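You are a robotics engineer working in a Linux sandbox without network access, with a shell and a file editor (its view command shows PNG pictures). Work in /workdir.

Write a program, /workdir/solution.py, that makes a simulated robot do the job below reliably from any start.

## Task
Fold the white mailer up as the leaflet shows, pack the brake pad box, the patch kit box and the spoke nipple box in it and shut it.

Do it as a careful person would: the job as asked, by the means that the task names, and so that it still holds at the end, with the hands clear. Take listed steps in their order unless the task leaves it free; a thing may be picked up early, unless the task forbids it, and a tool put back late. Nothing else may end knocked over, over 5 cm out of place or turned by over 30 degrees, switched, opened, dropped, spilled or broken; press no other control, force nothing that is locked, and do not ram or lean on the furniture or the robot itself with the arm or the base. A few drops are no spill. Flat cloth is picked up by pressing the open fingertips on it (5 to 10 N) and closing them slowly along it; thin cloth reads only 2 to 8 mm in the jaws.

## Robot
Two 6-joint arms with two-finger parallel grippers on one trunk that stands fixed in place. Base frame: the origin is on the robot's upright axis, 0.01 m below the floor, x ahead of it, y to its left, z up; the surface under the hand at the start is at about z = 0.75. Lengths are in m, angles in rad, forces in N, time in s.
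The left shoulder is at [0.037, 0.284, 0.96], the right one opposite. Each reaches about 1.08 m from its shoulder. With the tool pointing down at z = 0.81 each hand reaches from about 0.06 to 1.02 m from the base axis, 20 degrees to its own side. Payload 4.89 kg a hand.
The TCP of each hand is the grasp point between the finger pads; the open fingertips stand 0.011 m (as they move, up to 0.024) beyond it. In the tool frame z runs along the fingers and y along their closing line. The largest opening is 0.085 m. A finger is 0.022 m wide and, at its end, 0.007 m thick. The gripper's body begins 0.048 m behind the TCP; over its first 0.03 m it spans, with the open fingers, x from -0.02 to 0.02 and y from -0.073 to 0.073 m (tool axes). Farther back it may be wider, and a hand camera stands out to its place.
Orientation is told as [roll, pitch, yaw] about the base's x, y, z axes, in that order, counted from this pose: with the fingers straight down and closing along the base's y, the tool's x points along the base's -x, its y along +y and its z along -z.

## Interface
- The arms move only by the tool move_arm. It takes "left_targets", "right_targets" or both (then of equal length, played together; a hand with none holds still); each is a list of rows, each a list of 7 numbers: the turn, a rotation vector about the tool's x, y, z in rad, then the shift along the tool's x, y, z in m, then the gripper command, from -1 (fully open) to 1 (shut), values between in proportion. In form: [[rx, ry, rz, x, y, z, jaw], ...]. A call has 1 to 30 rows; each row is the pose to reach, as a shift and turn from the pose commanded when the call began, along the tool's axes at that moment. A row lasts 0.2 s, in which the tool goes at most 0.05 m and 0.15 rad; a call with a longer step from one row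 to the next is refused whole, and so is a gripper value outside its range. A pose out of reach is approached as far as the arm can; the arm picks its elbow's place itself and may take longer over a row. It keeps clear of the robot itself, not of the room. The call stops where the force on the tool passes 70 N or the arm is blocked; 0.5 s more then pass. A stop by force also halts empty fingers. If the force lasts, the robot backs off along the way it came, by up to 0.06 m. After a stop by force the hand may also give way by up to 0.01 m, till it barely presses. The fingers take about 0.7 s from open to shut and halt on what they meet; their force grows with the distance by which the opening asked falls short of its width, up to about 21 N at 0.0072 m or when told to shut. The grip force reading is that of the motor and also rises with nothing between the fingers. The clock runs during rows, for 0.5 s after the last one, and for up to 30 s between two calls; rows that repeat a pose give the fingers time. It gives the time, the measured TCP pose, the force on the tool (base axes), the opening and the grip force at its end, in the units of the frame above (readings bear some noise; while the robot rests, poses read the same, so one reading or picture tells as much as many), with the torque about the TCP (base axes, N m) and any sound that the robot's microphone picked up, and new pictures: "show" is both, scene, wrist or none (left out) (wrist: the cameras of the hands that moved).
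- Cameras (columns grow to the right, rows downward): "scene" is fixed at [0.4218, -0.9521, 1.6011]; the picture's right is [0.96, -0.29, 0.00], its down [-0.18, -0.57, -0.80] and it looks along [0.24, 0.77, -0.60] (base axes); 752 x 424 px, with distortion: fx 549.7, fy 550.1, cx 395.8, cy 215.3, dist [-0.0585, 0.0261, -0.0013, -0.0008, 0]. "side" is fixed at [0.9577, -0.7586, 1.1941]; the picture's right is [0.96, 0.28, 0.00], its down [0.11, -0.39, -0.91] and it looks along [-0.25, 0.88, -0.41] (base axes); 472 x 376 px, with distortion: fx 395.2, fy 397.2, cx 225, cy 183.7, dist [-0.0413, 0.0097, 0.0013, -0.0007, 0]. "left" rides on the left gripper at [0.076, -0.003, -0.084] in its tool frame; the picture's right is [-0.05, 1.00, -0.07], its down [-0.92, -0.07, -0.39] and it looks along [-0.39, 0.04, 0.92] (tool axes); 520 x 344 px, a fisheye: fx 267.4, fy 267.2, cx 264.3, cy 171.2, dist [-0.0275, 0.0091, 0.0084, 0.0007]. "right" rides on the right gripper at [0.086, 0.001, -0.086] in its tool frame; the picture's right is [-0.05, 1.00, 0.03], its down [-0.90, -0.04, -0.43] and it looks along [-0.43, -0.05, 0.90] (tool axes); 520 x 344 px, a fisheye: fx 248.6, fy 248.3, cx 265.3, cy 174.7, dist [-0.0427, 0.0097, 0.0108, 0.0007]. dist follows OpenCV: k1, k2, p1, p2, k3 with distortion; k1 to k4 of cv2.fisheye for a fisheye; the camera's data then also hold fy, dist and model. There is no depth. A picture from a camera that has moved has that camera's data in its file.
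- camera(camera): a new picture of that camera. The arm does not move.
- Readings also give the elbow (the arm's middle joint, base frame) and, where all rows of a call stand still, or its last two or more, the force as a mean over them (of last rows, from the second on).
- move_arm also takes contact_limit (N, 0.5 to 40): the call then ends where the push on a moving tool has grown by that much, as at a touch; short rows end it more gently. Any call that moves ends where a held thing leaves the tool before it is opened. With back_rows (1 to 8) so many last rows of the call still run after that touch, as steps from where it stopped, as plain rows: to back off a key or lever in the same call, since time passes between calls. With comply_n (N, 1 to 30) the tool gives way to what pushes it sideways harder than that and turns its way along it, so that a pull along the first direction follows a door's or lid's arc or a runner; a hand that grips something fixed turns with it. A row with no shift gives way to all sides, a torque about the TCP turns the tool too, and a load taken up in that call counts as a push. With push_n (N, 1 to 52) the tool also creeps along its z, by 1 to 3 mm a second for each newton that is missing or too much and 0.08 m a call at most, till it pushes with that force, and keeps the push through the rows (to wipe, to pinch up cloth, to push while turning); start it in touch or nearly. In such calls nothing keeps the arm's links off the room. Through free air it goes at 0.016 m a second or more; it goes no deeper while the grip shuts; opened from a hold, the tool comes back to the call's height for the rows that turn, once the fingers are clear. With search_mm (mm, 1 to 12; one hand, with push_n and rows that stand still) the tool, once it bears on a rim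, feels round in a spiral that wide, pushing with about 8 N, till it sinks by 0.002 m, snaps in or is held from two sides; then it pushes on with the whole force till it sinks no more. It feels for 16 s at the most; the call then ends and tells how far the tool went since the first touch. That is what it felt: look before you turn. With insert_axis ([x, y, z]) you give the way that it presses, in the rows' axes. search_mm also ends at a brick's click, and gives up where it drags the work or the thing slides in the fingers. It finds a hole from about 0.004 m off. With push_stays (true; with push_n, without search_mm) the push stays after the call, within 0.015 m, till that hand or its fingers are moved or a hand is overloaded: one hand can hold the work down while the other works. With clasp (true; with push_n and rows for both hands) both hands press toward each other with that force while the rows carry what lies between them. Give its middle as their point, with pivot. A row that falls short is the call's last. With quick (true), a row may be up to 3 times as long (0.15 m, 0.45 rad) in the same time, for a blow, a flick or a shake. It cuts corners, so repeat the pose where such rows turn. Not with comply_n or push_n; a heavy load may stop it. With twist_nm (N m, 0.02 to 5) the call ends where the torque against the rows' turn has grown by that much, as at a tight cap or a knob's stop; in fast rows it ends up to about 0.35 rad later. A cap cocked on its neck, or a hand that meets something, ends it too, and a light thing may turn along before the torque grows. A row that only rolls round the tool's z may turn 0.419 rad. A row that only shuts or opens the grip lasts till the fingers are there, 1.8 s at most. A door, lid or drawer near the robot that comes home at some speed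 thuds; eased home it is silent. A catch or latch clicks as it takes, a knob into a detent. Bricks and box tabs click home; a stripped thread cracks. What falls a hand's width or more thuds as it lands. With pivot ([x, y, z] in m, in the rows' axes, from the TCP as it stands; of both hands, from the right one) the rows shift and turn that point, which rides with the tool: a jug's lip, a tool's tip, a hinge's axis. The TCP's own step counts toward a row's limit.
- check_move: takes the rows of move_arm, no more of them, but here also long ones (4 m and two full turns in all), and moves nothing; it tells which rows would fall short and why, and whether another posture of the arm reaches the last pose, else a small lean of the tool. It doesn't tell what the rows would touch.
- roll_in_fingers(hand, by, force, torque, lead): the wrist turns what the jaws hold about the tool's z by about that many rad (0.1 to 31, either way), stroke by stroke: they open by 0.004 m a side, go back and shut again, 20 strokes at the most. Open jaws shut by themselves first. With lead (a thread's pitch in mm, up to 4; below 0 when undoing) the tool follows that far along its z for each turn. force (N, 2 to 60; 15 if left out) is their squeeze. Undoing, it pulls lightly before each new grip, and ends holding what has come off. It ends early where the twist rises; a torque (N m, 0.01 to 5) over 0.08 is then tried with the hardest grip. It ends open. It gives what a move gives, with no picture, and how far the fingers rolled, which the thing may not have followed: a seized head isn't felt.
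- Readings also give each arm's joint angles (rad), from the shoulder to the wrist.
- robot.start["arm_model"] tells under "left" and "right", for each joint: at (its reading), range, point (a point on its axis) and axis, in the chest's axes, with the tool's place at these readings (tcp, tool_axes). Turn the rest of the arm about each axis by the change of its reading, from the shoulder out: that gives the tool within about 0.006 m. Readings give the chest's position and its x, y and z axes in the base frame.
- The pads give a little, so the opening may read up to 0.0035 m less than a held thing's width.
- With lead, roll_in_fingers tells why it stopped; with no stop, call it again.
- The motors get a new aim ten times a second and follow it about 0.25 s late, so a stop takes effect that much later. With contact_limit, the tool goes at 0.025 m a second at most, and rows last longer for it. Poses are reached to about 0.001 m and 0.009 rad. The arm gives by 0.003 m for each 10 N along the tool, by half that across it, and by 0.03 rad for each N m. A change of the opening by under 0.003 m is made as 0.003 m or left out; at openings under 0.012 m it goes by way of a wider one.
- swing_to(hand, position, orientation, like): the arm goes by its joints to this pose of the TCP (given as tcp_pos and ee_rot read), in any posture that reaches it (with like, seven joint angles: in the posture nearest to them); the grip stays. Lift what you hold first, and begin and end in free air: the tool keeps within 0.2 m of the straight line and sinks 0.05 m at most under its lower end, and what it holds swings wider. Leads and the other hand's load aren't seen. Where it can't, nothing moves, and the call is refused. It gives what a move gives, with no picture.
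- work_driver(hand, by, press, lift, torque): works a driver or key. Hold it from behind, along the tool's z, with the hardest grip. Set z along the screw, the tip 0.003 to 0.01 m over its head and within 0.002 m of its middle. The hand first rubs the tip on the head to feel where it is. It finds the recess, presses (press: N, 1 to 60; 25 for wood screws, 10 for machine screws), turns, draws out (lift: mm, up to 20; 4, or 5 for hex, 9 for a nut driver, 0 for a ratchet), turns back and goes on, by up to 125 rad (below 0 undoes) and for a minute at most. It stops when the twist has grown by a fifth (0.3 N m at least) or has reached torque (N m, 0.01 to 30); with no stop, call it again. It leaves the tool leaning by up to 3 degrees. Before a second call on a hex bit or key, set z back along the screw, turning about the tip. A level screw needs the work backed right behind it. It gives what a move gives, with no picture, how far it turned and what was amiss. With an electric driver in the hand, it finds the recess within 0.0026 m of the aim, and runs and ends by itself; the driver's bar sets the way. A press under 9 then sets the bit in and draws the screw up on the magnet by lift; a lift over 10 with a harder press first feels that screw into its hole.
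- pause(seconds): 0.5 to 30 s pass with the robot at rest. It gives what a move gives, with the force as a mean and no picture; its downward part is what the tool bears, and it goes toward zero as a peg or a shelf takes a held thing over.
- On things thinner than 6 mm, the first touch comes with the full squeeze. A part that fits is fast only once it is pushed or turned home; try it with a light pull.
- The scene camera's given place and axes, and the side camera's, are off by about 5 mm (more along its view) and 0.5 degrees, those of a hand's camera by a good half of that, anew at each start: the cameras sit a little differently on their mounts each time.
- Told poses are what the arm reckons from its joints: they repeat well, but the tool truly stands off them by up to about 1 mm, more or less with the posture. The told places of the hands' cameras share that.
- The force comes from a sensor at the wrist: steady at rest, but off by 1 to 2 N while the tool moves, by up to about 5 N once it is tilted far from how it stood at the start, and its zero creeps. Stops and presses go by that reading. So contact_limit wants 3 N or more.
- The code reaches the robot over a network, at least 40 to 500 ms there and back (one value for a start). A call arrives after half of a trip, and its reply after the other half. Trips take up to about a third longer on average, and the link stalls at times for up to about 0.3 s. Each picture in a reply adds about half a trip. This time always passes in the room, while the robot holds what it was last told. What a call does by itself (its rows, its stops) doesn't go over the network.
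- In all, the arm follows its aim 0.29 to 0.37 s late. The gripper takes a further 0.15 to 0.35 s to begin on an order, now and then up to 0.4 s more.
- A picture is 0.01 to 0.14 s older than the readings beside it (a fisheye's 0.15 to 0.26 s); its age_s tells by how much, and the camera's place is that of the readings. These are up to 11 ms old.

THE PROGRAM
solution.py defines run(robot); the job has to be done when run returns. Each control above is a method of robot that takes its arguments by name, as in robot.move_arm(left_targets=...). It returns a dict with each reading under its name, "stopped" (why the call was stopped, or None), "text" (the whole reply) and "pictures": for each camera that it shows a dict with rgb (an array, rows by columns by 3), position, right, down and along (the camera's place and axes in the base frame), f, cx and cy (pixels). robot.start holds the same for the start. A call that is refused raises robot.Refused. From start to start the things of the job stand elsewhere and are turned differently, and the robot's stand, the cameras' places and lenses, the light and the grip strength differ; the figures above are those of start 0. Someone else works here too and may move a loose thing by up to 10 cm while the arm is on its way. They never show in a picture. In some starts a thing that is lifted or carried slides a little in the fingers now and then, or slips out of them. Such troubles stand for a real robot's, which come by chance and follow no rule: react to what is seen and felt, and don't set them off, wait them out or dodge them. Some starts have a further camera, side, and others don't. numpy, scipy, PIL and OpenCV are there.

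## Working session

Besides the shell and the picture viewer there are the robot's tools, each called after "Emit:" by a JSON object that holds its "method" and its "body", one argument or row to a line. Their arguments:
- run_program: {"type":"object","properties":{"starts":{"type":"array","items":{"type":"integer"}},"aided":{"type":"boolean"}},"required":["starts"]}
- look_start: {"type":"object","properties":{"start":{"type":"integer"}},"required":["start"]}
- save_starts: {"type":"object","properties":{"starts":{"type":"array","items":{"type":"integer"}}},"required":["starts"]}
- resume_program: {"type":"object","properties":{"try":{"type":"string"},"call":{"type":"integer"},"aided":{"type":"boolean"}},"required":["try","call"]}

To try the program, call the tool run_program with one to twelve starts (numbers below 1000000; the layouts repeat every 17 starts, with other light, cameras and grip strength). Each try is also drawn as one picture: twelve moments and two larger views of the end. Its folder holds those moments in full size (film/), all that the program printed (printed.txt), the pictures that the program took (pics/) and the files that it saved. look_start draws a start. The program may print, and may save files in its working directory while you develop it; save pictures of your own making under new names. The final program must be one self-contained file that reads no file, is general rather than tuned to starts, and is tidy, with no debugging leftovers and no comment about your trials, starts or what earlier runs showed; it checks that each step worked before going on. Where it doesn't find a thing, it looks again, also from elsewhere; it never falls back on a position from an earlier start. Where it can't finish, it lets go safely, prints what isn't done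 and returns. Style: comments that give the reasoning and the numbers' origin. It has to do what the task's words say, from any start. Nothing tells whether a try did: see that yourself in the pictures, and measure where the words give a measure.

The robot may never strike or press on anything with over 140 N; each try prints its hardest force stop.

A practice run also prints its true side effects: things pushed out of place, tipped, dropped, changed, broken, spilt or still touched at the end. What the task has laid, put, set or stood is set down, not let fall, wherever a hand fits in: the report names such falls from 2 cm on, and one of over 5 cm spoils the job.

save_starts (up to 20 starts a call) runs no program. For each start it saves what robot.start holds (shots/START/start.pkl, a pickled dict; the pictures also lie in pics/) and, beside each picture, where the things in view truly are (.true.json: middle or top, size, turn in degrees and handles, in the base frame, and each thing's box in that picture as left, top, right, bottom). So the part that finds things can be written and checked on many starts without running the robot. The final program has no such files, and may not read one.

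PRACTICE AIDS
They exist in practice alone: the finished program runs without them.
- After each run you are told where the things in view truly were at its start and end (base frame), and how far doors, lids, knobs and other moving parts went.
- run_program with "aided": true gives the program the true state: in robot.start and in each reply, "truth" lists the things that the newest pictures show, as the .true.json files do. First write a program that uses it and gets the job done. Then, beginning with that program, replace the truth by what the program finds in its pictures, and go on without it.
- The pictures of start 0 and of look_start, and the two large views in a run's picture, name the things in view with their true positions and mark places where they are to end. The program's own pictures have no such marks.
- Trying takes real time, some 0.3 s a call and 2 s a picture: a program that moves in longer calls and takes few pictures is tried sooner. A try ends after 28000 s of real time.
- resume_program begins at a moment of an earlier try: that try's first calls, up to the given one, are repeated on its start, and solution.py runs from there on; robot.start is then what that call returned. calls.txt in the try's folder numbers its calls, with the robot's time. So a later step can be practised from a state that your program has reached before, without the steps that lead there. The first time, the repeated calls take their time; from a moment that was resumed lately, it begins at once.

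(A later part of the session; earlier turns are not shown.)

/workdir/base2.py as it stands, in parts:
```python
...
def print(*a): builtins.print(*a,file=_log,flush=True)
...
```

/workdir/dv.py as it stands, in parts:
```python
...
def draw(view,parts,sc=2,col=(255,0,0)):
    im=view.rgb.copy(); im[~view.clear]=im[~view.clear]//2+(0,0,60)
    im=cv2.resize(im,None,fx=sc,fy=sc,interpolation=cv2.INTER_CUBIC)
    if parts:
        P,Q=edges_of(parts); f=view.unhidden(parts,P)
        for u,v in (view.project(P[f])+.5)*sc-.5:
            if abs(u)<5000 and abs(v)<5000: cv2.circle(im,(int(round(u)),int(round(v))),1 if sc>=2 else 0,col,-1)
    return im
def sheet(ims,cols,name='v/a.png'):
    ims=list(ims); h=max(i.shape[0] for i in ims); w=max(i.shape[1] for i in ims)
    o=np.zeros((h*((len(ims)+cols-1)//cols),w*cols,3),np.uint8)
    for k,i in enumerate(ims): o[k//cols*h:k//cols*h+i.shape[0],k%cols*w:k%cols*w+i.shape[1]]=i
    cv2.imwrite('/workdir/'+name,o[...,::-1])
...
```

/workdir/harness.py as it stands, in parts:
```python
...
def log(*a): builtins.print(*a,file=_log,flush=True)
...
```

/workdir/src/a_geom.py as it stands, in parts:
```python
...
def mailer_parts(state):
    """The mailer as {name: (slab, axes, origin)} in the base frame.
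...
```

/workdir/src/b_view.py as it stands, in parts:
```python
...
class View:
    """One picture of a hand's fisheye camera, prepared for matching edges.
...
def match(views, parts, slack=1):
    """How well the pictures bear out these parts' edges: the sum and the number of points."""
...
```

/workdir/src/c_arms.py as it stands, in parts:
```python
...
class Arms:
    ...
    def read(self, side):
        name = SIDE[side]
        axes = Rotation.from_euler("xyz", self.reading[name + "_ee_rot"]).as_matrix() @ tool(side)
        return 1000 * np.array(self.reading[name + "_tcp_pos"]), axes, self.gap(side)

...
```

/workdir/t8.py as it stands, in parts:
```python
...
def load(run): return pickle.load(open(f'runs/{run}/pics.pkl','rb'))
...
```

```bash
cd /workdir && cat src/a_geom.py src/c_arms.py
```

```text
"""Folds a flat mailer blank into a box, packs three cartons in it and shuts it.

The hand cameras follow the mailer with a jointed model of its die cut. So every fold is
measured after it is made, and is made again if it didn't stay. The blank weighs next to
nothing, so one hand holds it whenever the other one works on it.

Lengths are in mm, angles in degrees and forces in N, except where the robot is addressed.
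Moves are planned in the mailer's own frame, so that they hold wherever it lies: its origin
is on the table under the floor's middle, x runs toward the lid, y to the left and z up.
"""

import re
from functools import partial
from itertools import product

import cv2
import numpy as np
from scipy.spatial.transform import Rotation

LEFT, RIGHT = 1, -1             # a side is also the sign of its y
BACK, FRONT = 1, -1             # an end is also the sign of its x
SIDE = {LEFT: "left", RIGHT: "right"}
END = {BACK: "back", FRONT: "front"}
X, Y, UP = np.eye(3)

# The die cut, measured from crease to crease in rectified pictures of the flat blank.
HALF_DEPTH, HALF_WIDTH = 56.3, 93.4     # of the floor
WALL = 65.1                             # the height of the walls
LID, HALF_LID = 109.5, 82.1             # the lid's length, and half its width
WING_SLANT = 19                         # of the rear edge of the lid's wings
BOARD = 3                               # the card's thickness
FACE = BOARD / 2                        # creases lie halfway through it, this far from a face

# The grippers, from the robot's description.
OPEN = 85                               # the widest gap
HALF_PAD, FINGER = 11, 7                # half a finger's width, and its thickness


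# ---------------------------------------------------------------- shapes

def vec(*values):
    return np.array(values, float)


def sin(angle):
    return np.sin(np.radians(angle))


def cos(angle):
    return np.cos(np.radians(angle))


def about(axis, angle):
    """The matrix that turns by this angle about a unit axis."""
    return cv2.Rodrigues(np.radians(angle) * np.asarray(axis, float))[0]


def span(first, last, step):
    """Evenly spaced values from first to last, at most a step apart."""
    return np.linspace(first, last, int(np.ceil(abs(last - first) / step)) + 1)


class Slab:
    """A convex outline with a thickness, and points along its edges."""

    def __init__(self, outline, thickness, step):
        corners = np.array([(x, y, 0) for x, y in outline], float)
        points, tangents = [], []
        normals, limits = [UP, -UP], [thickness / 2] * 2
        for a, b in zip(corners, np.roll(corners, -1, axis=0)):
            length = np.linalg.norm(b - a)
            count = int(round(length / step))
            for i, face in product(range(count), (1, -1)):
                points.append(a + (b - a) * (i + 0.5) / count + face * thickness / 2 * UP)
                tangents.append((b - a) / length)
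            normal = np.cross(b - a, UP) / length
            normals.append(normal * np.sign(normal @ (a - corners.mean(0))))
            limits.append(normals[-1] @ a)
        self.points, self.tangents = np.array(points), np.array(tangents)
        # The solid is a shade smaller than its edges, so it can't hide those that face us.
        self.normals, self.limits = np.array(normals), np.array(limits) - thickness / 50

    def hides(self, eye, points):
        """Which of the points lie behind the slab, all in the slab's own frame."""
        rate = (points - eye) @ self.normals.T + 1e-12
        crossing = (self.limits - self.normals @ eye) / rate
        enters = np.where(rate < 0, crossing, 0).max(1)
        leaves = np.where(rate > 0, crossing, 1).min(1)
        return enters < leaves


def blank_panels():
    """The blank as {name: (parent, point of the crease, way out from it, slab)}.

    The outlines are those of the die cut as it lies flat, in the mailer's frame. A side wall
    has three panels: the outer wall, its narrow top, and the inner wall that is rolled in.
    """
    def rectangle(x0, x1, y0, y1):
        return [(x0, y0), (x1, y0), (x1, y1), (x0, y1)]

    lid_start, lid_end = HALF_DEPTH + WALL, HALF_DEPTH + WALL + LID
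    flap_half = [(lid_end, 77), (270, 77), (284, 71), (290, 57)]
    rows = [("floor", None, 0, X, rectangle(-HALF_DEPTH, HALF_DEPTH, -HALF_WIDTH, HALF_WIDTH)),
            ("front", "floor", HALF_DEPTH, -X, rectangle(-121, -HALF_DEPTH, -90, 90)),
            ("back", "floor", HALF_DEPTH, X, rectangle(HALF_DEPTH, lid_start, -90, 90)),
            ("lid", "back", lid_start, X, rectangle(lid_start, lid_end, -HALF_LID, HALF_LID)),
            ("flap", "lid", lid_end, X, flap_half + [(x, -y) for x, y in flap_half[::-1]])]
    ear = [(60, 90), (60, 142), (103, 142), (117.5, 118), (118.8, 90)]
    wing = [(123.8, HALF_LID), (126, 92), (131.5, 104), (140.5, 116), (154, 128), (170, 138),
            (205, 138), (224, HALF_LID)]
    for s, side in SIDE.items():
        for name, parent, crease, outline in (
                ("front ear", "front", 90, [(-x, y) for x, y in ear]),
                ("back ear", "back", 90, ear),
                ("wing", "lid", HALF_LID, wing),
                ("outer", "floor", HALF_WIDTH, rectangle(-58, 58, HALF_WIDTH, 158.3)),
                ("top", side + " outer", 158.3, rectangle(-53.5, 53.5, 158.3, 165.1)),
                ("inner", side + " top", 165.1,
                 [(-53.5, 165.1), (53.5, 165.1), (51, 227.8), (-51, 227.8)])):
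            rows.append((f"{side} {name}", parent, crease, s * Y,
                         [(x, s * y) for x, y in outline]))
    return {name: (parent, crease * out, out, Slab(outline, BOARD, step=8))
            for name, parent, crease, out, outline in rows}


PANELS = blank_panels()
CUBE = Slab([(-0.5, -0.5), (0.5, -0.5), (0.5, 0.5), (-0.5, 0.5)], 1, step=0.1)


def mailer_parts(state):
    """The mailer as {name: (slab, axes, origin)} in the base frame.

    The state holds x, y and yaw of the floor, z of the table, and for each other panel
    the angle by which it is folded against its parent.
    """
    parts = {}
    for name, (parent, crease, out, slab) in PANELS.items():
        if parent is None:
            axes, origin = about(UP, state["yaw"]), vec(state["x"], state["y"], state["z"] + FACE)
        else:
            _, base_axes, base_origin = parts[parent]
            axes = base_axes @ about((out[1], -out[0], 0), state[name])
            origin = base_origin + (base_axes - axes) @ crease
        parts[name] = slab, axes, origin
    return parts


def telling(parts):
    """Which edge points show as true edges: a crease that lies flat is only a soft band."""
    marks = {name: np.ones(len(slab.points), bool) for name, (slab, _, _) in parts.items()}
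    for name, (parent, crease, out, _) in PANELS.items():
        if name in parts and parent in parts and parts[name][1][:, 2] @ parts[parent][1][:, 2] > 0.9:
            for panel in (name, parent):
                marks[panel] &= np.abs((parts[panel][0].points - crease) @ out) > 0.1
    return np.hstack(list(marks.values()))


def edges_of(parts):
    """Points on the parts' edges, and for each a second one 1 mm along its edge."""
    points = np.vstack([slab.points @ axes.T + origin for slab, axes, origin in parts.values()])
    ways = np.vstack([slab.tangents @ axes.T for slab, axes, _ in parts.values()])
    return points, points + ways / np.linalg.norm(ways, axis=1, keepdims=True)


# ---------------------------------------------------------------- moving

class GiveUp(Exception):
    """The job can't be carried on."""


def tool(side, out=0, near=0, spin=0, swing=0):
    """The tool's axes. With no angles it points down and closes along y, camera in front.

    spin rolls the camera toward the hand's own side (at 90 the jaws close along x), out
    leans the wrist to that side, near leans it to the front, swing turns all that about z.
    """
    return (about(UP, side * swing) @ about(Y, -near) @ about(X, -side * out)
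            @ about(UP, -side * spin) @ np.diag([-1.0, 1, -1]))


def tip_length(gap):
    """How far the fingertips stand beyond the TCP: 11 mm open, 24 mm shut, on links of 57 mm."""
    return np.sqrt(57.15 ** 2 - (gap / 2 - 5) ** 2) - 32.9


def hand_boxes(gap):
    """Boxes round a hand, as two opposite corners in the tool's axes from the fingertips.
    The last two are its camera and its wrist."""
    # Half the size along x; y from and to; the height over the tips from and to.
    finger = [(12, gap / 2 - 1, gap / 2 + 9, 0, 40), (15, gap / 2 - 1, gap / 2 + 20, 38, 50),
              (20, gap / 3, gap / 2 + 30, 48, 66), (21, 0, 66 + gap / 10, 66, 100)]
    boxes = [((-x, f * y0, -z0), (x, f * y1, -z1)) for x, y0, y1, z0, z1 in finger for f in (1, -1)]
    return np.array(boxes + [((-56, -45, -100), (105, 45, -150)), ((-60, -60, -150), (60, 60, -330))])


def touches(pose, points):
    """Whether a hand at this pose would touch any of the points."""
    tip, axes, gap = pose
    local = (points - tip) @ axes
    return any(((local > box.min(0)) & (local < box.max(0))).all(1).any() for box in hand_boxes(gap))


def backed(pose, distance):
    """A pose drawn back along the fingers."""
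    tip, axes, gap = pose
    return tip - distance * axes[:, 2], axes, gap


class Arms:
    """Both arms. A pose is (point between the fingertips, tool axes, gap of the jaws),
    given in the mailer's frame."""

    def __init__(self, robot):
        self.robot, self.reading = robot, robot.start
        self.origin, self.frame = np.zeros(3), np.eye(3)
        self.heard = ""
        self.aims = {s: self.read(s) for s in SIDE}     # TCP, axes and gap, in the base frame

    def read(self, side):
        name = SIDE[side]
        axes = Rotation.from_euler("xyz", self.reading[name + "_ee_rot"]).as_matrix() @ tool(side)
        return 1000 * np.array(self.reading[name + "_tcp_pos"]), axes, self.gap(side)

    def gap(self, side):
        return 1000 * self.reading[SIDE[side] + "_finger_gap"]

    def force(self, side):
        return self.frame.T @ self.reading[SIDE[side] + "_contact_force"]

    def to_mailer(self, tcp, axes, gap):
        tip = tcp + tip_length(gap) * axes[:, 2]
        return self.frame.T @ (tip - self.origin), self.frame.T @ axes, gap

    def to_base(self, tip, axes, gap):
        axes = self.frame @ axes
        return self.origin + self.frame @ tip - tip_length(gap) * axes[:, 2], axes, gap

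    def tip(self, side):
        return self.to_mailer(*self.read(side))[0]

    def pose(self, side, shift=0, gap=None):
        """The pose last asked for, shifted or with another gap."""
        tip, axes, old_gap = self.to_mailer(*self.aims[side])
        return tip + shift, axes, old_gap if gap is None else gap

    def anchor(self, *sides):
        """Rows are relative, so reckoning on from the measured pose takes out the arm's error."""
        for side in sides:
            self.aims[side] = (*self.read(side)[:2], self.aims[side][2])

    def rows(self, side, poses, step):
        """A path cut into rows of at most step mm and 7.5 degrees, inside a row's limits."""
        rows, (tip, axes, gap) = [], self.pose(side)
        for next_tip, next_axes, next_gap in poses:
            turn = Rotation.from_matrix(axes.T @ next_axes).as_rotvec(degrees=True)
            count = max(np.linalg.norm(next_tip - tip) / step, np.linalg.norm(turn) / 7.5, 1)
            for k in np.linspace(0, 1, int(np.ceil(count)) + 1)[1:]:
                rows.append(self.to_base(tip + k * (next_tip - tip), axes @ about(turn, k),
                                         gap + k * (next_gap - gap)))
            tip, axes, gap = next_tip, next_axes, next_gap
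        return rows

    def targets(self, side, rows):
        """Rows as the robot takes them: turns and shifts from the pose last asked for."""
        start, start_axes, _ = self.aims[side]
        table = [[*Rotation.from_matrix(start_axes.T @ axes).as_rotvec(),
                  *start_axes.T @ (tcp - start) / 1000, np.clip(1 - 2 * gap / OPEN, -1, 1)]
                 for tcp, axes, gap in rows]
        return {SIDE[side] + "_targets": np.array(table).tolist()}

    def reaches(self, side, poses):
        rows = [self.to_base(*pose) for pose in poses]
        return "fall short" not in self.robot.check_move(**self.targets(side, rows))["text"]

    def move(self, side, poses, step=40, hold=0, laden=False, **options):
        """Follows a path, then holds still for some rows. Gives why it stopped, or None.

        step: mm for each row of 0.2 s; laden: a carton is held; options: those of move_arm.
        """
        rows = self.rows(side, poses, step)
        rows += rows[-1:] * hold
        while rows:
            batch = rows[:30]       # the most that a call takes
            self.reading = self.robot.move_arm(**self.targets(side, batch), **options)
            self.heard += str(self.reading.get("heard") or "")
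            stopped = self.reading["stopped"]
            row = re.search(r"stopped in row (\d+)", self.reading["text"])
            done = min(int(row[1]), len(batch)) if row else len(batch)
            self.aims[side] = batch[done - 1]
            if stopped:
                self.anchor(*SIDE)
            elif "push_n" in options or self.shortfall(side) > 12:
                self.anchor(side)
            if stopped and (laden or "left the tool" not in self.reading["text"]):
                return stopped
            rows = rows[done:]
            if stopped and rows:    # card that springs off a finger reads as a lost load: go on
                rows = self.rows(side, [self.to_mailer(*rows[0])], step) + rows[1:]
        return None

    def shortfall(self, side):
        """How far the tool is from its aim, beyond the 0.5 mm per N that arm and pads give."""
        distance = np.linalg.norm(self.read(side)[0] - self.aims[side][0])
        return distance - 0.5 * np.linalg.norm(self.force(side))

    def go(self, side, poses, step=40, within=1.5):
        """Moves through free air, and makes sure of having arrived."""
        for _ in range(3):
            if self.move(side, poses, step, hold=1):
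                raise GiveUp(f"the {SIDE[side]} arm met something on its way")
            self.anchor(side)
            miss, poses = np.linalg.norm(self.pose(side)[0] - poses[-1][0]), poses[-1:]
            if miss < within:
                return
        if miss > within + 8:
            raise GiveUp(f"the {SIDE[side]} arm doesn't reach")

    def travel(self, side, poses, step=40):
        """Moves through free air to a place that needn't be hit exactly."""
        self.go(side, poses, step, within=40)

    def feel(self, side, poses, step=5, limit=4):
        """Moves slowly, and tells whether a touch ended the move. The sensor's noise is 2 N."""
        return bool(self.move(side, poses, step, contact_limit=limit))

    def grip(self, side, gap):
        self.move(side, [self.pose(side, gap=gap)], hold=3)

    def press(self, side, force):
        """Presses straight down, and goes on pressing while the other hand works."""
        down = (self.aims[side][1].T @ -UP).tolist()
        self.move(side, [self.pose(side)], hold=4, push_n=force, push_stays=True, insert_axis=down)

    def wait(self, seconds):
        self.reading = self.robot.pause(seconds=seconds)

    def grip_force(self, side):
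        """A mean, since one reading is off by 0.1 N with empty jaws and by 0.35 N under load."""
        forces = []
        while len(forces) < (8 if max(forces, default=0) > 0.3 else 2):
            self.wait(0.5)
            forces.append(self.reading[SIDE[side] + "_grip_force"])
        return np.mean(forces)

    def blocks(self, viewer):
        """Blocks round the parts of the hands that a hand's camera can see, as point clouds."""
        clouds = []
        for side in SIDE:
            tcp, axes, gap = self.read(side)
            for box in hand_boxes(gap)[:-2 if side == viewer else None]:
                grid = np.array(list(product(*np.linspace(*box, 3).T)))
                clouds.append(tcp + (grid + tip_length(gap) * UP) @ axes.T)
        return clouds
```

```bash
cd /workdir && sed -n 256,285p runs/081_start591216/log.txt | cut -c1-260; ls runs/081_start591216/pics | sed -n 1,100p | tr '\n' ' '; cat harness.py | head -150
```

```text
  SPOT 346 spoke [ 2.1  0.2 -0.1 58.6 42.3] ERR[-1.   0.8 -0.1 -0.4 -0.7]
[347|808] travel:631 r[ -40.3 -200.1  190.8] F[-0.6  0.9  2.1] g85.2/0   
[349|810] hold_front:832 r[-57.3 -74.  110.5] F[-0.6  0.6  2.5] g40.5/0   
[350|812] hold_front:833 r[-56.8 -21.9  38.1] F[-0.6  0.8  2.6] g40.5/0   
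[351|814] hold_front:834 r[-57.5 -21.7  37.6] F[-0.8  1.2  2.7] g2.7/37 spoke=[ 2 -1 11]-0/0  
[352|816] hold_front:836 r[-56.6 -22.2  39. ] F[-0.8  1.1  1. ] g2.7/37 spoke=[ 2 -1 12]-0/1  
[353|817] travel:631 l[-39.5 199.9 189.7] F[-0.8 -1.7  1.4] g85.2/0   
  LOOK 354 shut:1537 0s q0.35 Lid=-4 d[-0.4 -0.1 -0.3] ERR[-0.1  0.5 -0.3] lfE:93/90 rT:88/94
[355|821] bend_flap:1413 l[ 76.2  62.9 255.2] F[-0.9 -0.6  1.2] g39.6/0   
[356|823] bend_flap:1414 l[ 69.6  24.4 189.9] F[-1.2 -1.   1.2] g39.6/0   
[357|824] bend_flap:1415 l[ 69.8  24.9 190.6] F[-0.3 -1.3  2.1] g2.7/37 B=90  
[358|830] bend_flap:1416 l[109.1  25.6 158.1] F[-5.1 -6.1  8.9] g2.7/36 B=87 Lid=-32 T=118 patch=[  3 -56  13]0/1 spoke=[ 4 -1 12]0/1  
[359|833] bend_flap:1418 l[ 43.5  25.7 182.7] F[-3.6 -5.8  5.1] g2.7/36 B=90 Lid=0 T=67 patch=[  3 -56  13]0/1 spoke=[ 4 -1 12]0/1  
[360|835] bend_flap:1419 l[ 43.4  25.7 183. ] F[-3.8 -5.3  4.3] g30.0/0 Lid=-3 T=63  
[361|837] travel:631 l[ -8.2  58.4 205.9] F[-3.7 -4.9  4.3] g30.0/0   
[362|841] travel:631 l[-41.2 199.7 190.8] F[-1.2 -1.5  1.3] g85.2/0   
  LOOK 363 bend_flap:1421 1s q0.36 Lid=-3 T=16 d[0.5 0.9 0.2] ERR[-0.3  0.6 -0.3] lfE:93/90 rO:92/90 rT:87/94
[364|845] bend_flap:1413 l[ 46.5  63.  253. ] F[-1.4 -1.6  2.2] g39.9/0   
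[365|847] bend_flap:1414 l[ 60.8  25.1 191.7] F[-1.8 -1.6  4.4] g39.9/0 T=85 patch=[  2 -56  13]0/1 spoke=[ 3 -1 12]0/1  
[366|849] bend_flap:1415 l[ 60.1  24.6 191.4] F[-1.1 -2.3  3.8] g0.0/33 Lid=-8 T=74 patch=[  2 -56  13]0/1 spoke=[ 3 -1 12]0/1  
[367|854] bend_flap:1416 l[108.4  24.7 156.8] F[-3.8 -4.9  9.9] g0.0/33 Lid=-36 T=150  
[368|857] bend_flap:1418 l[ 43.3  24.6 181.2] F[-3.4 -4.2  5.4] g0.0/32 Lid=-1 T=105  
[369|859] bend_flap:1419 l[ 42.9  24.5 181.7] F[-4.1 -4.6  7. ] g30.9/0 Lid=1 T=118  
[370|861] travel:631 l[ -8.   57.1 203.8] F[-3.6 -4.8  4.1] g30.0/0 T=82  
[371|864] travel:631 l[-40.  200.4 190.4] F[-1.  -1.8  1.9] g85.2/0 Lid=-3  
  LOOK 372 bend_flap:1421 1s q0.39 Lid=-4 T=83 d[0.  0.4 0.2] ERR[-0.5  1.3  0. ] lfE:93/90 rT:86/94
[373|868] let_go:849 r[-56.6 -23.4  40.2] F[-0.5  1.1  2.7] g34.8/0 patch=[  2 -57  12]-0/0 spoke=[ 3 -1 11]-0/0  
[374|870] travel:631 r[-56.4 -48.5  88.3] F[-0.8  1.3  2.4] g34.8/0   
[375|872] travel:631 r[ -41.  -200.1  190.1] F[-0.8  0.8  2. ] g85.2/0   
[376|873] travel:631 l[-39.3 200.1 190.3] F[-0.8 -2.   1.6] g85.2/0   
000_left.json 000_left.png 000_right.json 000_right.png 000_scene.json 000_scene.png 000_side.json 000_side.png 001_left.json 001_left.png 002_right.json 002_right.png 008_left.json 008_left.png 011_left.json 011_left.png 014_left.json 014_left.png 016_right.json 016_right.png 019_right.json 019_right.png 021_right.json 021_right.png 048_right.json 048_right.png 073_right.json 073_right.png 092_right.json 092_right.png 100_right.json 100_right.png 106_left.json 106_left.png 117_left.json 117_left.png 124_left.json 124_left.png 131_left.json 131_left.png 136_right.json 136_right.png 142_right.json 142_right.png 149_right.json 149_right.png 156_right.json 156_right.png 173_right.json 173_right.png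 177_left.json 177_left.png 184_left.json 184_left.png 198_left.json 198_left.png 205_left.json 205_left.png 218_left.json 218_left.png 222_right.json 222_right.png 229_right.json 229_right.png 243_right.json 243_right.png 247_left.json 247_left.png 251_left.json 251_left.png 254_left.json 254_left.png 295_left.json 295_left.png 301_right.json 301_right.png 304_right.json 304_right.png 351_right.json 351_right.png 356_right.json 356_right.png 359_right.json 359_right.png 397_right.json 397_right.png 405_left.json 405_left.png 415_left.json 415_left.png 424_left.json 424_left.png 429_left.json 429_left.png 436_left.json 436_left.png 454_left.json 454_left.png 456_right.json 456_right.png 
# ======== development harness
import pickle,builtins,sys,time as _time
np.set_printoptions(precision=1,suppress=True,linewidth=200)
_log=open('log.txt','w')
def log(*a): builtins.print(*a,file=_log,flush=True)
LONG={'front':'front wall','back':'back wall','lid':'lid','flap':'tuck flap'}
for _h in SIDE.values(): LONG.update({_h+' front ear':_h+' front ear',_h+' back ear':_h+' back ear',_h+' wing':_h+' lid wing',_h+' outer':_h+' outer wall',_h+' top':_h+' wall top',_h+' inner':_h+' inner wall'})
def sh(k): return {'front':'F','back':'B','lid':'Lid','flap':'T'}.get(k) or ''.join(w[0] for w in k.split()[:-1])+k.split()[-1][0].upper()
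FLAT={**{k:0. for k in PANELS},'x':550.,'y':0.,'z':741.,'yaw':0.}
#TRUESTATE
class Spy:
    def __init__(o,r): o.r=r; o.start=r.start; o.Refused=r.Refused; o.n=OFFSET; o.T={}; o.old={}; o.pics=[]; o.states={}; o.upd(r.start)
    def upd(o,r):
        o.seen=[t['name'] for t in r.get('truth') or []]; o.T.update({t['name']:t for t in r.get('truth') or []})
    def __getattr__(o,k):
        def f(**kw):
            j=o.job; o.states[o.n]=pickle.dumps((j.mailer,j.mounts,j.whites,j.cartons,j.arms.aims,j.sizes))
            r=getattr(o.r,k)(**kw); o.n+=1
            if k!='check_move': o.upd(r)
            return r
        return f
    def changes(o):
        a=o.job.arms; d={sh(k):round(o.T['white mailer '+v]['now']) for k,v in LONG.items() if 'white mailer '+v in o.seen}
        out=[f'{k}={v}' for k,v in d.items() if abs(o.old.get(k,0)-v)>1]; o.old.update({k:v for k,v in d.items() if abs(o.old.get(k,0)-v)>1})
        for k in('white mailer',*CARTONS):
            if k in o.seen:
                t=o.T[k]; v=vec(*np.array(t['centre'])*1000,t['yaw'],t['tilt'])
                if k in o.old and np.abs(v-o.old[k]).max()>1.5: out.append(f"{k[:5]}={np.round(a.frame.T@(v[:3]-a.origin)).astype(int)}{(v[3]-o.job.mailer['yaw']+90*(k!='white mailer'))%180-90:.0f}/{v[4]:.0f}"); o.old[k]=v
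                o.old.setdefault(k,v)
        return ' '.join(out)
def where():
    f=sys._getframe(2)
    while f.f_code.co_name in('go','feel','grip','press','_move','look','spot','view','_look'): f=f.f_back
    return f'{f.f_code.co_name}:{f.f_lineno}'
_m=Arms.move
def _move(a,s,*p,**k):
    r=_m(a,s,*p,**k)
    log(f"[{SPY.n}|{a.reading['time']:.0f}] {where()} {SIDE[s][0]}{a.tip(s)} F{a.force(s)} g{a.gap(s):.1f}/{a.reading[SIDE[s]+'_grip_force']:.0f}",SPY.changes(),a.reading.get('heard') or '',('TOUCH' if 'changed by as much' in a.reading['text'] else 'STOP '+a.reading['text'][a.reading['text'].find('stopped'):].split('\n')[0][:130]) if r else '')
    return r
Arms.move=_move
_v=Bench.view
def _view(j,s):
    v=_v(j,s); v.index=len(SPY.pics); SPY.pics.append(dict(n=SPY.n,tag=where(),hand=s,pic=v.picture,blocks=j.arms.blocks(s),truth=dict(SPY.T),seen=SPY.seen,mount=j.mounts[s],white=j.whites.get(s),mailer=dict(j.mailer))); return v
Bench.view=_view
_t=track_mailer
def track_mailer(views,state,ranges,*more):
    t0=_time.time(); fit=_t(views,state,ranges,*more); SPY.pics[-1].update(prior=state,ranges=ranges,fit=fit,views=[v.index for v in views])
    msg=f"  LOOK {SPY.n} {where()} {_time.time()-t0:.0f}s "+(f"q{quality(views,mailer_parts(fit)):.2f} "+' '.join(f'{sh(k)}={fit[k]:.0f}' for k in ranges)+f" d{vec(*[fit[k]-state[k] for k in('x','y','yaw')])}" if fit else 'NONE')
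    if SPY.seen:
        tr=truestate(SPY.T,state['z'],fit or state,SPY.seen); SPY.pics[-1]['true']=tr
        if fit: msg+=f" ERR{vec(*[fit[k]-tr[k] for k in('x','y','yaw')])} "+' '.join(f'{sh(k)}:{fit[k]:.0f}/{tr[k]:.0f}' for k in LONG if abs(fit[k]-tr[k])>2.5)
        if USE_TRUTH and (not fit or np.hypot(fit['x']-tr['x'],fit['y']-tr['y'])>4 or abs(fit['yaw']-tr['yaw'])>2 or any(abs(fit[k]-tr[k])>10 for k in ranges)): fit=tr; msg+=' VISIONFAIL'
    log(msg); return fit
_c=find_carton
def find_carton(view,white,name,level,*more):
    fit=_c(view,white,name,level,*more); K=('x','y','yaw','length','width'); j=SPY.job
    msg=f"  SPOT {SPY.n} {name[:5]} "+(f"{vec(*j.local(fit),fit['length'],fit['width'])}" if fit else 'NONE')
    if name in SPY.seen:
        t=SPY.T[name]; c=np.array(t['centre'])*1000; tr=dict(x=c[0],y=c[1],z=level(c),yaw=t['yaw'],length=t['size'][0]*1000,width=t['size'][1]*1000,height=16)
        if fit: e=vec(*[fit[k]-tr[k] for k in K]); e[2]=(e[2]+90)%180-90; msg+=f' ERR{e}'
        else: msg+=f' true {vec(*j.local(tr))}'
        if fit and np.abs(e).max()>5: msg+=' VISIONOFF'
    elif fit: msg+=' NOTSEEN'
    log(msg); return fit
_J=Job.__init__
def _init(j,r):
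    _J(j,r); r.job=j
    if RESUME:
        m,j.mounts,j.whites,j.cartons,j.arms.aims,*z=pickle.loads(RESUME); j.adopt(m); j.sizes=(z or [j.sizes])[0]
Job.__init__=_init
_run=run
def run(robot):
    global SPY
    SPY=Spy(robot)
    try: main(SPY)
    except GiveUp as e: print('GIVEUP',e)
    finally: pickle.dump(SPY.pics,open('pics.pkl','wb')); pickle.dump(SPY.states,open('states.pkl','wb'))
def main(robot): _run(robot)
```

```bash
cd /workdir && cat dv.py | head -80; cat t21.py | head -40; cat mk.py
```

```text
import sys,glob,json,pickle,time
for f in ('a_geom','b_view'): exec(compile(open(f'/workdir/src/{f}.py').read(),f,'exec'))
np.set_printoptions(precision=1,suppress=True,linewidth=200)
R0=np.diag([-1.,1,-1])
def tiplen(gap): return 24.0-56.9+np.sqrt(57.15**2-(gap/2-5.0)**2)
def blocks(st,own):
    out=[]
    for s,h in SIDE.items():
        g=st[h+'_finger_gap']*1000; R=Rotation.from_euler('xyz',st[h+'_ee_rot']).as_matrix()@R0
        tip=np.array(st[h+'_tcp_pos'])*1000+R[:,2]*tiplen(g)
        B=[]
        for f in(1,-1):
            B+=[((-12,12),(f*g/2,f*(g/2+9)),(0,40)),((-15,15),(f*g/2,f*(g/2+22)),(36,50)),((-20,20),(f*(g/4),f*(g/2+38)),(46,66)),((-21,21),(0,f*74),(62,100))]
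        if s!=own: B+=[((-58,105),(-45,45),(100,150)),((-60,60),(-60,60),(150,330))]
        for xs,ys,zs in B: out.append(tip+np.array(list(product(*[np.linspace(*a,3) for a in(xs,ys,zs)])))*(1,1,-1)@R.T)
    return out
def draw(view,parts,sc=2,col=(255,0,0)):
    im=view.rgb.copy(); im[~view.clear]=im[~view.clear]//2+(0,0,60)
    im=cv2.resize(im,None,fx=sc,fy=sc,interpolation=cv2.INTER_CUBIC)
    if parts:
        P,Q=edges_of(parts); f=view.unhidden(parts,P)
        for u,v in (view.project(P[f])+.5)*sc-.5:
            if abs(u)<5000 and abs(v)<5000: cv2.circle(im,(int(round(u)),int(round(v))),1 if sc>=2 else 0,col,-1)
    return im
def sheet(ims,cols,name='v/a.png'):
    ims=list(ims); h=max(i.shape[0] for i in ims); w=max(i.shape[1] for i in ims)
    o=np.zeros((h*((len(ims)+cols-1)//cols),w*cols,3),np.uint8)
    for k,i in enumerate(ims): o[k//cols*h:k//cols*h+i.shape[0],k%cols*w:k%cols*w+i.shape[1]]=i
    cv2.imwrite('/workdir/'+name,o[...,::-1])
FLAT={**{k:0. for k in PANELS},'x':550.,'y':0.,'z':741.,'yaw':0.}
LONG={'front':'front wall','back':'back wall','lid':'lid','flap':'tuck flap'}
for h in SIDE.values(): LONG.update({h+' front ear':h+' front ear',h+' back ear':h+' back ear',h+' wing':h+' lid wing',h+' outer':h+' outer wall',h+' top':h+' wall top',h+' inner':h+' inner wall'})
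def truestate(T,z,prior=None,seen=None):
    from scipy.optimize import least_squares
    st=dict(prior or FLAT); st['z']=z
    T={k:v for k,v in T.items() if seen is None or k in seen}
    got={k:T['white mailer '+v] for k,v in LONG.items() if 'white mailer '+v in T}
    for k,t in got.items(): st[k]=t['now']
    m=T.get('white mailer')
    if m: st.update(x=m['centre'][0]*1000,y=m['centre'][1]*1000,yaw=m['yaw']+90)
    def res(v):
        P=mailer_parts({**st,'x':v[0],'y':v[1],'yaw':v[2]}); r=[(v[0]-st['x']),(v[1]-st['y']),(v[2]-st['yaw'])]
        for k,t in got.items():
            par=PANELS[k][0]
            if par!='floor' and (par not in got or (PANELS[par][0]!='floor' and PANELS[par][0] not in got)): continue
            c=PANELS[k][1]+X*(174.85 if 'wing' in k else 89.6 if 'back e' in k else -89.7 if 'front e' in k else 0)
            r+=list((P[k][1]@c+P[k][2]-np.array(t['pivot'])*1000)[:2])
        return r
    st['x'],st['y'],st['yaw']=least_squares(res,[st['x'],st['y'],st['yaw']]).x
    return st
import glob,pickle,sys
exec(''.join(open(f'src/{f}.py').read() for f in('a_geom','b_view')))
from multiprocessing import Pool
def job(d):
    out=[]
    for p in pickle.load(open(d+'/pics.pkl','rb')):
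        if not p['tag'].startswith('shut_lid') or 'true' not in p: continue
        v=View(p['pic'],p['hand'],p['mount'],p['blocks']); tr=p['true']
        f=track_mailer([v],p['prior'],{'lid':(-6,93),'flap':(5,110)})
        g={(l,t):match([v],mailer_parts({**f,'lid':l,'flap':t}),2) for l in (tr['lid'],54,90) for t in (tr['flap'],88)}
        out.append(f"{d[5:]} true {tr['lid']:.0f},{tr['flap']:.0f} fit {f['lid']:.0f},{f['flap']:.0f} q{quality([v],mailer_parts(f)):.2f} ")
    return out
with Pool(4) as P:
    for o in P.map(job,[d for d in sorted(glob.glob('runs/051_*')+glob.glob('runs/048_*')+glob.glob('runs/05[4578]_start828126')+glob.glob('runs/061*'))]): print(' | '.join(o))
# usage: mk.py final | mk.py T|V [run call "code"]
import sys,pickle,py_compile
src=''.join(open(f'src/{f}.py').read() for f in('a_geom','b_view','c_arms','d_job'))
if sys.argv[1]!='final':
    dv=open('dv.py').read(); ts=dv[dv.index('def truestate'):]
    src+=f"\nUSE_TRUTH={sys.argv[1]=='T'}; OFFSET=0; RESUME=None\n"+open('harness.py').read().replace('#TRUESTATE',ts)
    if len(sys.argv)>4:
        n=int(sys.argv[3]); src+=f"OFFSET={n}; RESUME={pickle.load(open(f'runs/{sys.argv[2]}/states.pkl','rb'))[n]!r}\n"
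    if len(sys.argv)>2: src+="def main(robot):\n    j=Job(robot); a=j.arms\n"+''.join('    '+l+'\n' for l in sys.argv[-1].split('\n'))
open('solution.py','w').write(src); py_compile.compile('solution.py',doraise=True)
```

```bash
cd /workdir && cat > t23.py <<'E'
exec(open('dv.py').read())
d=sys.argv[1]; n=int(sys.argv[2])
for p in pickle.load(open(f'runs/{d}/pics.pkl','rb')):
    if p['n']!=n: continue
    v=View(p['pic'],p['hand'],p['mount'],p['blocks']); f=p['fit']
    print(p['seen'], p['truth']['white mailer tuck flap']['now'])
    for t in range(0,100,6): print(t, [tuple(np.round(match([v],mailer_parts({**f,'flap':t}),s),1)) for s in (2,1)])
    sheet([draw(v,None),draw(v,mailer_parts(f)),draw(v,mailer_parts({**f,'flap':63}))],2)
E
python3 t23.py 081_start591216 363
```

```text
['white mailer', 'brake pad box', 'white mailer inside', 'patch kit box', 'spoke nipple box', 'white mailer front wall', 'white mailer right front ear', 'white mailer right wall top', 'white mailer right inner wall', 'white mailer right outer wall', 'white mailer right back ear', 'white mailer back wall', 'white mailer left front ear', 'white mailer left inner wall', 'white mailer lid', 'white mailer left wall top'] 62.7
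0 [(np.float64(79.1), np.float64(236.0)), (np.float64(79.1), np.float64(236.0))]
6 [(np.float64(81.5), np.float64(242.0)), (np.float64(81.5), np.float64(242.0))]
12 [(np.float64(95.8), np.float64(261.0)), (np.float64(96.1), np.float64(261.0))]
18 [(np.float64(98.7), np.float64(268.0)), (np.float64(98.7), np.float64(268.0))]
24 [(np.float64(90.4), np.float64(268.0)), (np.float64(83.8), np.float64(268.0))]
30 [(np.float64(76.7), np.float64(271.0)), (np.float64(73.1), np.float64(271.0))]
36 [(np.float64(70.8), np.float64(271.0)), (np.float64(72.4), np.float64(271.0))]
42 [(np.float64(69.4), np.float64(270.0)), (np.float64(71.2), np.float64(270.0))]
48 [(np.float64(71.0), np.float64(270.0)), (np.float64(72.2), np.float64(270.0))]
54 [(np.float64(75.7), np.float64(270.0)), (np.float64(75.8), np.float64(270.0))]
60 [(np.float64(90.9), np.float64(270.0)), (np.float64(87.2), np.float64(270.0))]
66 [(np.float64(94.8), np.float64(270.0)), (np.float64(93.6), np.float64(270.0))]
72 [(np.float64(89.0), np.float64(289.0)), (np.float64(86.6), np.float64(289.0))]
78 [(np.float64(79.9), np.float64(283.0)), (np.float64(78.5), np.float64(283.0))]
84 [(np.float64(80.6), np.float64(281.0)), (np.float64(80.3), np.float64(281.0))]
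90 [(np.float64(81.0), np.float64(280.0)), (np.float64(80.0), np.float64(280.0))]
96 [(np.float64(79.0), np.float64(279.0)), (np.float64(77.5), np.float64(279.0))]
```

View /workdir/v/a.png

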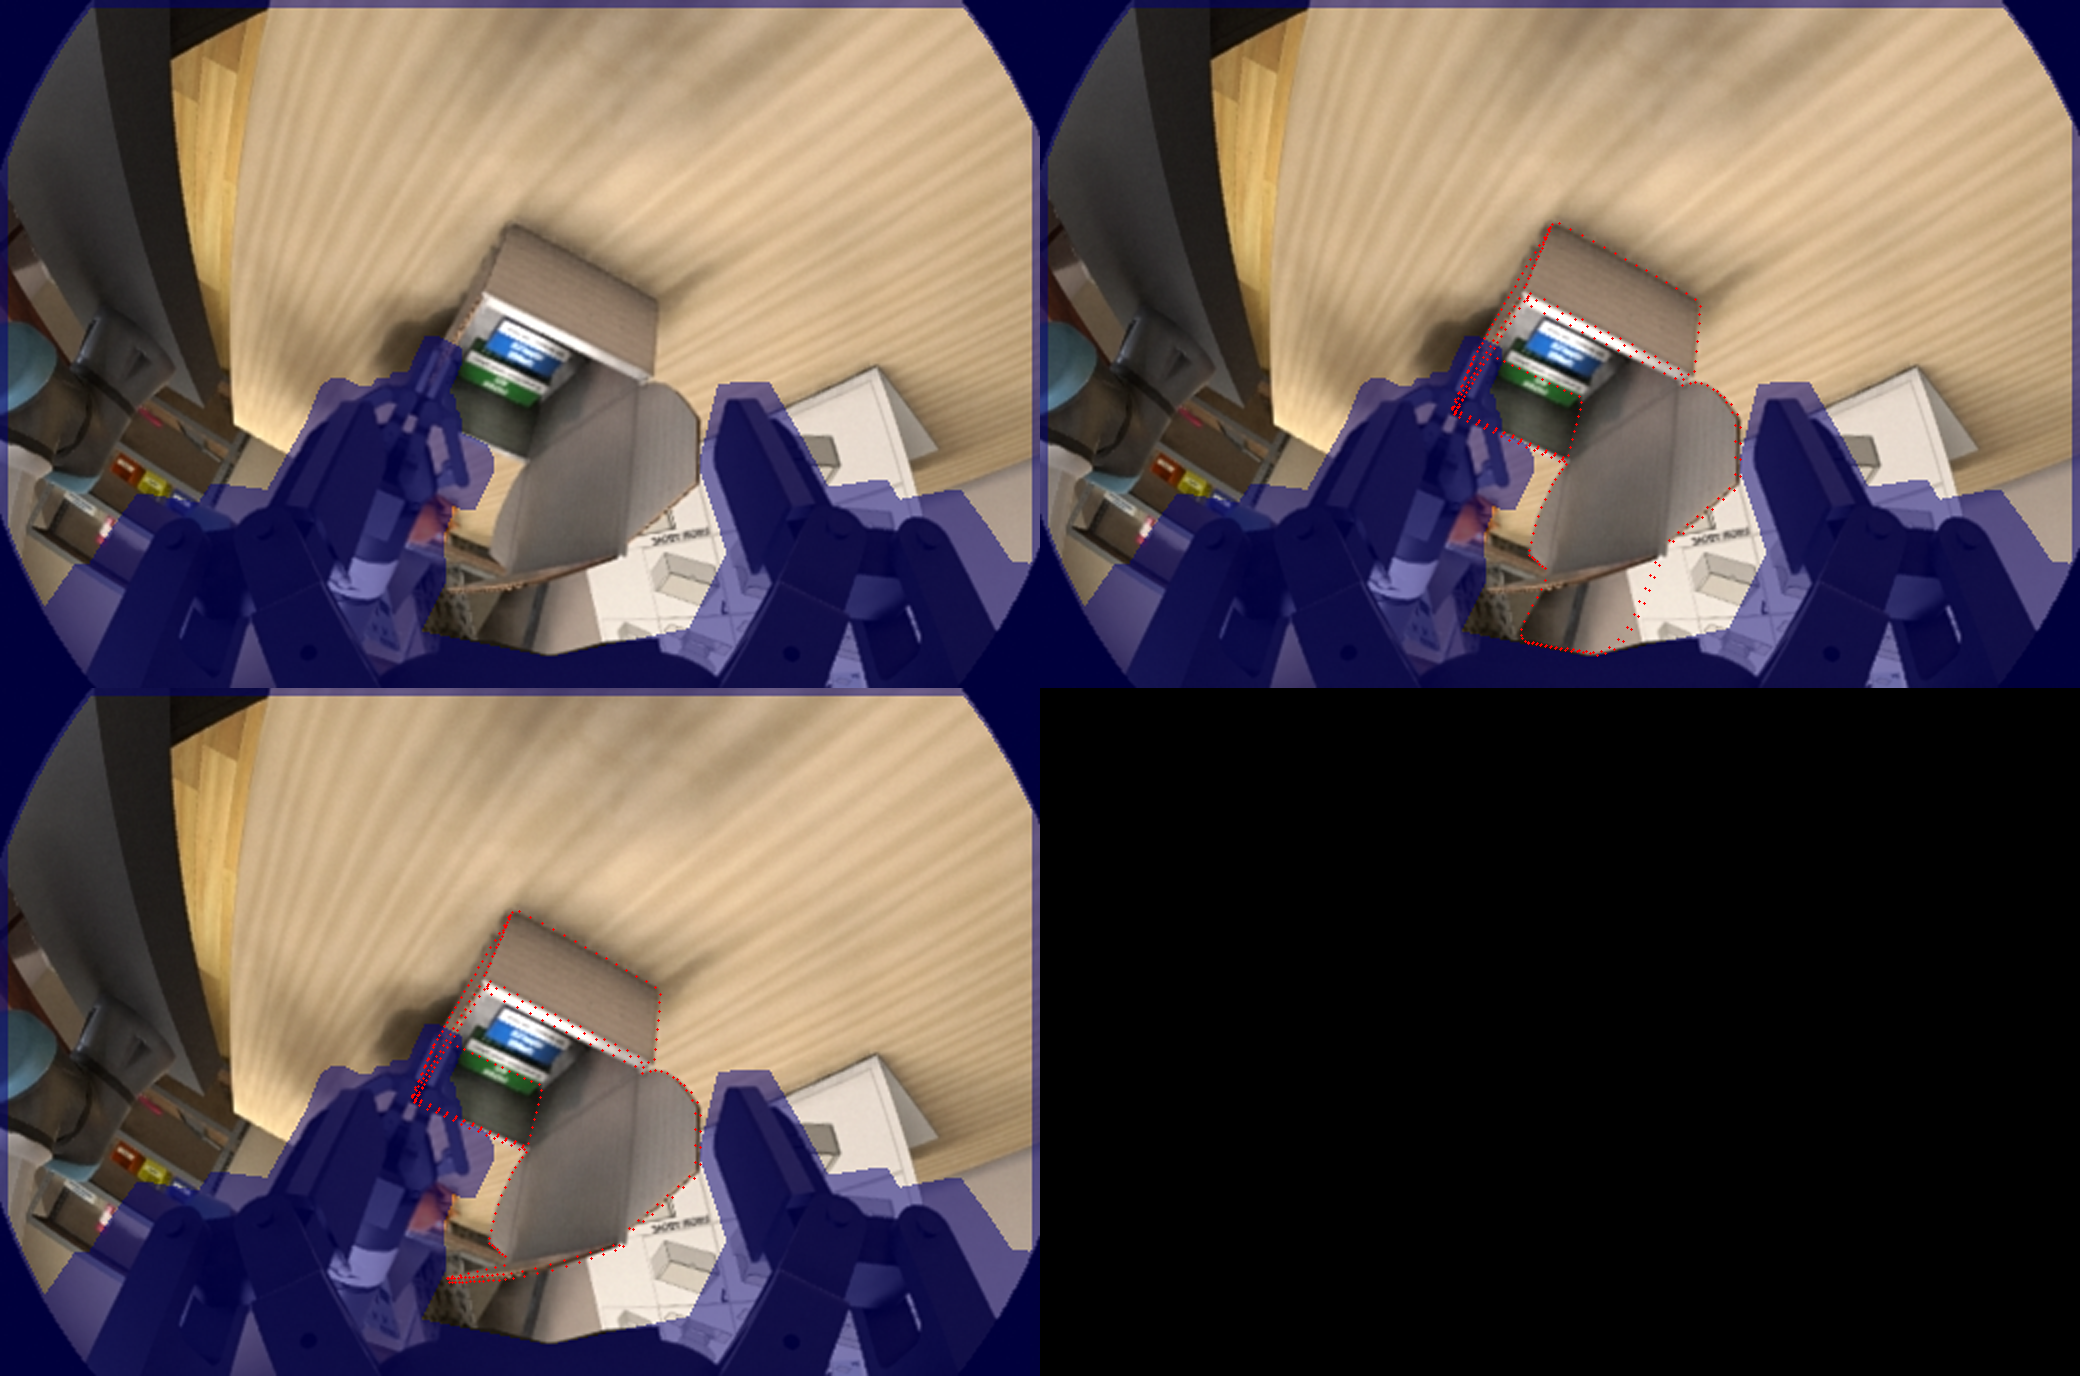

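```bash
cd /workdir
python3 - <<'E'
import glob,re,collections
C=collections.defaultdict(collections.Counter)
for f in glob.glob('runs/0[678][189]_*/log.txt'):
    for l in open(f):
        m=re.match(r'\[\d+\|\d+\] (hold_front|bend_flap|bend_wing|overbend_back):\d+ .* g([\d.]+)/(\d+)',l)
        if m and float(m[2])<8: C[m[1]][float(m[2])]+=1
for k,c in C.items(): print(k,sorted(c.items()))
E
cat t12.py | head -50; cat t11.py | head -20
```

```text
overbend_back [(2.6, 5), (2.7, 30), (2.8, 18), (2.9, 17), (3.0, 4), (3.1, 5), (3.2, 17), (3.3, 7), (3.5, 1), (3.6, 2), (3.7, 1), (4.7, 1)]
hold_front [(2.6, 39), (2.7, 174), (2.8, 108), (2.9, 84), (3.0, 3), (3.1, 4), (3.2, 11), (3.3, 5)]
bend_flap [(0.0, 3), (2.6, 7), (2.7, 37), (2.8, 22), (2.9, 19), (3.0, 2), (3.1, 5), (3.2, 10), (3.3, 3)]
bend_wing [(2.6, 15), (2.7, 78), (2.8, 49), (2.9, 40), (3.0, 3), (3.1, 6), (3.2, 15), (3.3, 4)]
from dv import *
exec(open('src/c_arms.py').read())
from kin import ik
def at(m,s,pose):
    F=about(UP,m[2]); tip,ax,g=pose; ax=F@ax; tcp=vec(m[0],m[1],742)+F@tip-tip_length(g)*ax[:,2]
    return ik(SIDE[s],tcp/1000,ax)
if __name__=='__main__':
    q,P,D=at((401,-99,32),1,(vec(-38,188,205),tool(1,out=25,spin=60),85))
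    print(np.degrees(q),{k:v*1000 for k,v in P.items()},D)
from dv import *
import os
for s in sorted(os.listdir('shots'),key=int):
    T={}
    for f in glob.glob(f'shots/{s}/**/*.true.json',recursive=True):
        d=json.load(open(f)); d=d if isinstance(d,list) else d.get('things',d)
        for t in d: T[t['name']]=t
    m=T['white mailer']; yaw=m['yaw']+90; c=np.array(m['centre'])*1000; R=about(UP,yaw)
    o=[]
    for k,t in T.items():
        if k.startswith('white mailer'): continue
        p=R.T@(np.array(t.get('centre',t.get('top')))*1000-c)
        o.append(f"{k[:6]}({p[0]:.0f},{p[1]:.0f},{(t.get('yaw',0)-yaw+90)%180-90:.0f})"+(str([round(1000*v) for v in t['size']]) if 'table' in k or 'bench' in k or s=='0' else ''))
    print(s,f'({c[0]:.0f},{c[1]:.0f},{yaw:.0f})',' '.join(sorted(o)))
```

```bash
cd /workdir && cat > t24.py <<'E'
import glob,pickle,collections,numpy as np
D=collections.defaultdict(list)
for d in sorted(glob.glob('runs/078_*')+glob.glob('runs/081_*')+glob.glob('runs/069_*')):
    try: P=pickle.load(open(d+'/pics.pkl','rb'))
    except Exception as e: continue
    for p in P:
        if p.get('fit'):
            for k in p['ranges']: D[p['tag'].split(':')[0],k.replace('left ','').replace('right ','')].append(p['fit'][k]-p['prior'][k])
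for k,v in D.items():
    v=np.array(v); print(k,len(v),np.round(np.percentile(v,[0,5,50,95,100])),(abs(v)>12).sum())
E
python3 t24.py
```

```text
('lift_back', 'back') 36 [-2. -1.  0.  2.  2.] 0
('lift_back', 'lid') 36 [-2. -1.  1.  2.  3.] 0
('lift_front', 'front') 36 [-1. -1.  1.  2.  3.] 0
('lift_front', 'back') 36 [-2. -2. -1. -1. -0.] 0
('overbend_back', 'back') 36 [-5. -1.  1.  3.  3.] 0
('overbend_back', 'lid') 36 [-0.  0.  2.  4.  4.] 0
('overbend_back', 'back ear') 72 [-10.  -8.  -2.   8.  11.] 0
('overbend_front', 'front') 36 [-8.  1.  2.  3.  4.] 0
('overbend_front', 'front ear') 72 [-15.  -2.   1.  10.  12.] 3
('fold_tray', 'front') 288 [-7. -5. -1.  2.  2.] 0
('fold_tray', 'back') 288 [-6. -4. -0.  3.  4.] 0
('fold_tray', 'lid') 288 [-5. -2. -0.  2.  4.] 0
('fold_ear', 'back') 144 [-9. -7. -0.  1.  1.] 0
('fold_ear', 'lid') 144 [-5. -2. -0.  1.  1.] 0
('fold_ear', 'back ear') 72 [-2. -1.  1.  2.  3.] 0
('fold_ear', 'front ear') 72 [3. 4. 6. 7. 8.] 0
('lift', 'outer') 73 [-33.   2.   3.   4.   5.] 1
('lift', 'top') 73 [-7. -5. -2.  1.  2.] 0
('lift', 'inner') 73 [-5. -4. -2. -0.  1.] 0
('push', 'back') 37 [-1. -0.  2.  4.  4.] 0
('push', 'lid') 37 [-1. -0.  1.  2.  2.] 0
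('roll', 'outer') 73 [-2. -2. -1. -0. 38.] 1
('roll', 'top') 73 [-5. -4. -1.  1.  2.] 0
('roll', 'inner') 73 [-3. -3. -3.  0.  3.] 0
('roll', 'back') 73 [-3. -2.  0.  3.  5.] 0
('roll', 'lid') 73 [-2. -1.  1.  3.  6.] 0
('shut', 'lid') 46 [-5. -5. -1.  1.  1.] 0
('bend_flap', 'lid') 36 [2. 2. 4. 6. 6.] 0
('bend_flap', 'flap') 36 [-47.  -1.   1.  10.  20.] 2
('bend_wing', 'lid') 118 [-2. -1.  0.  1.  2.] 0
('bend_wing', 'wing') 70 [-6. -5. -3. -1.  1.] 0
('shut_lid', 'lid') 43 [-92. -34.   2.   3.   3.] 10
('shut_lid', 'flap') 43 [-94. -13.   7.  24.  25.] 18
('bend_wings', 'wing') 48 [-2. -1.  0.  2.  2.] 0
```

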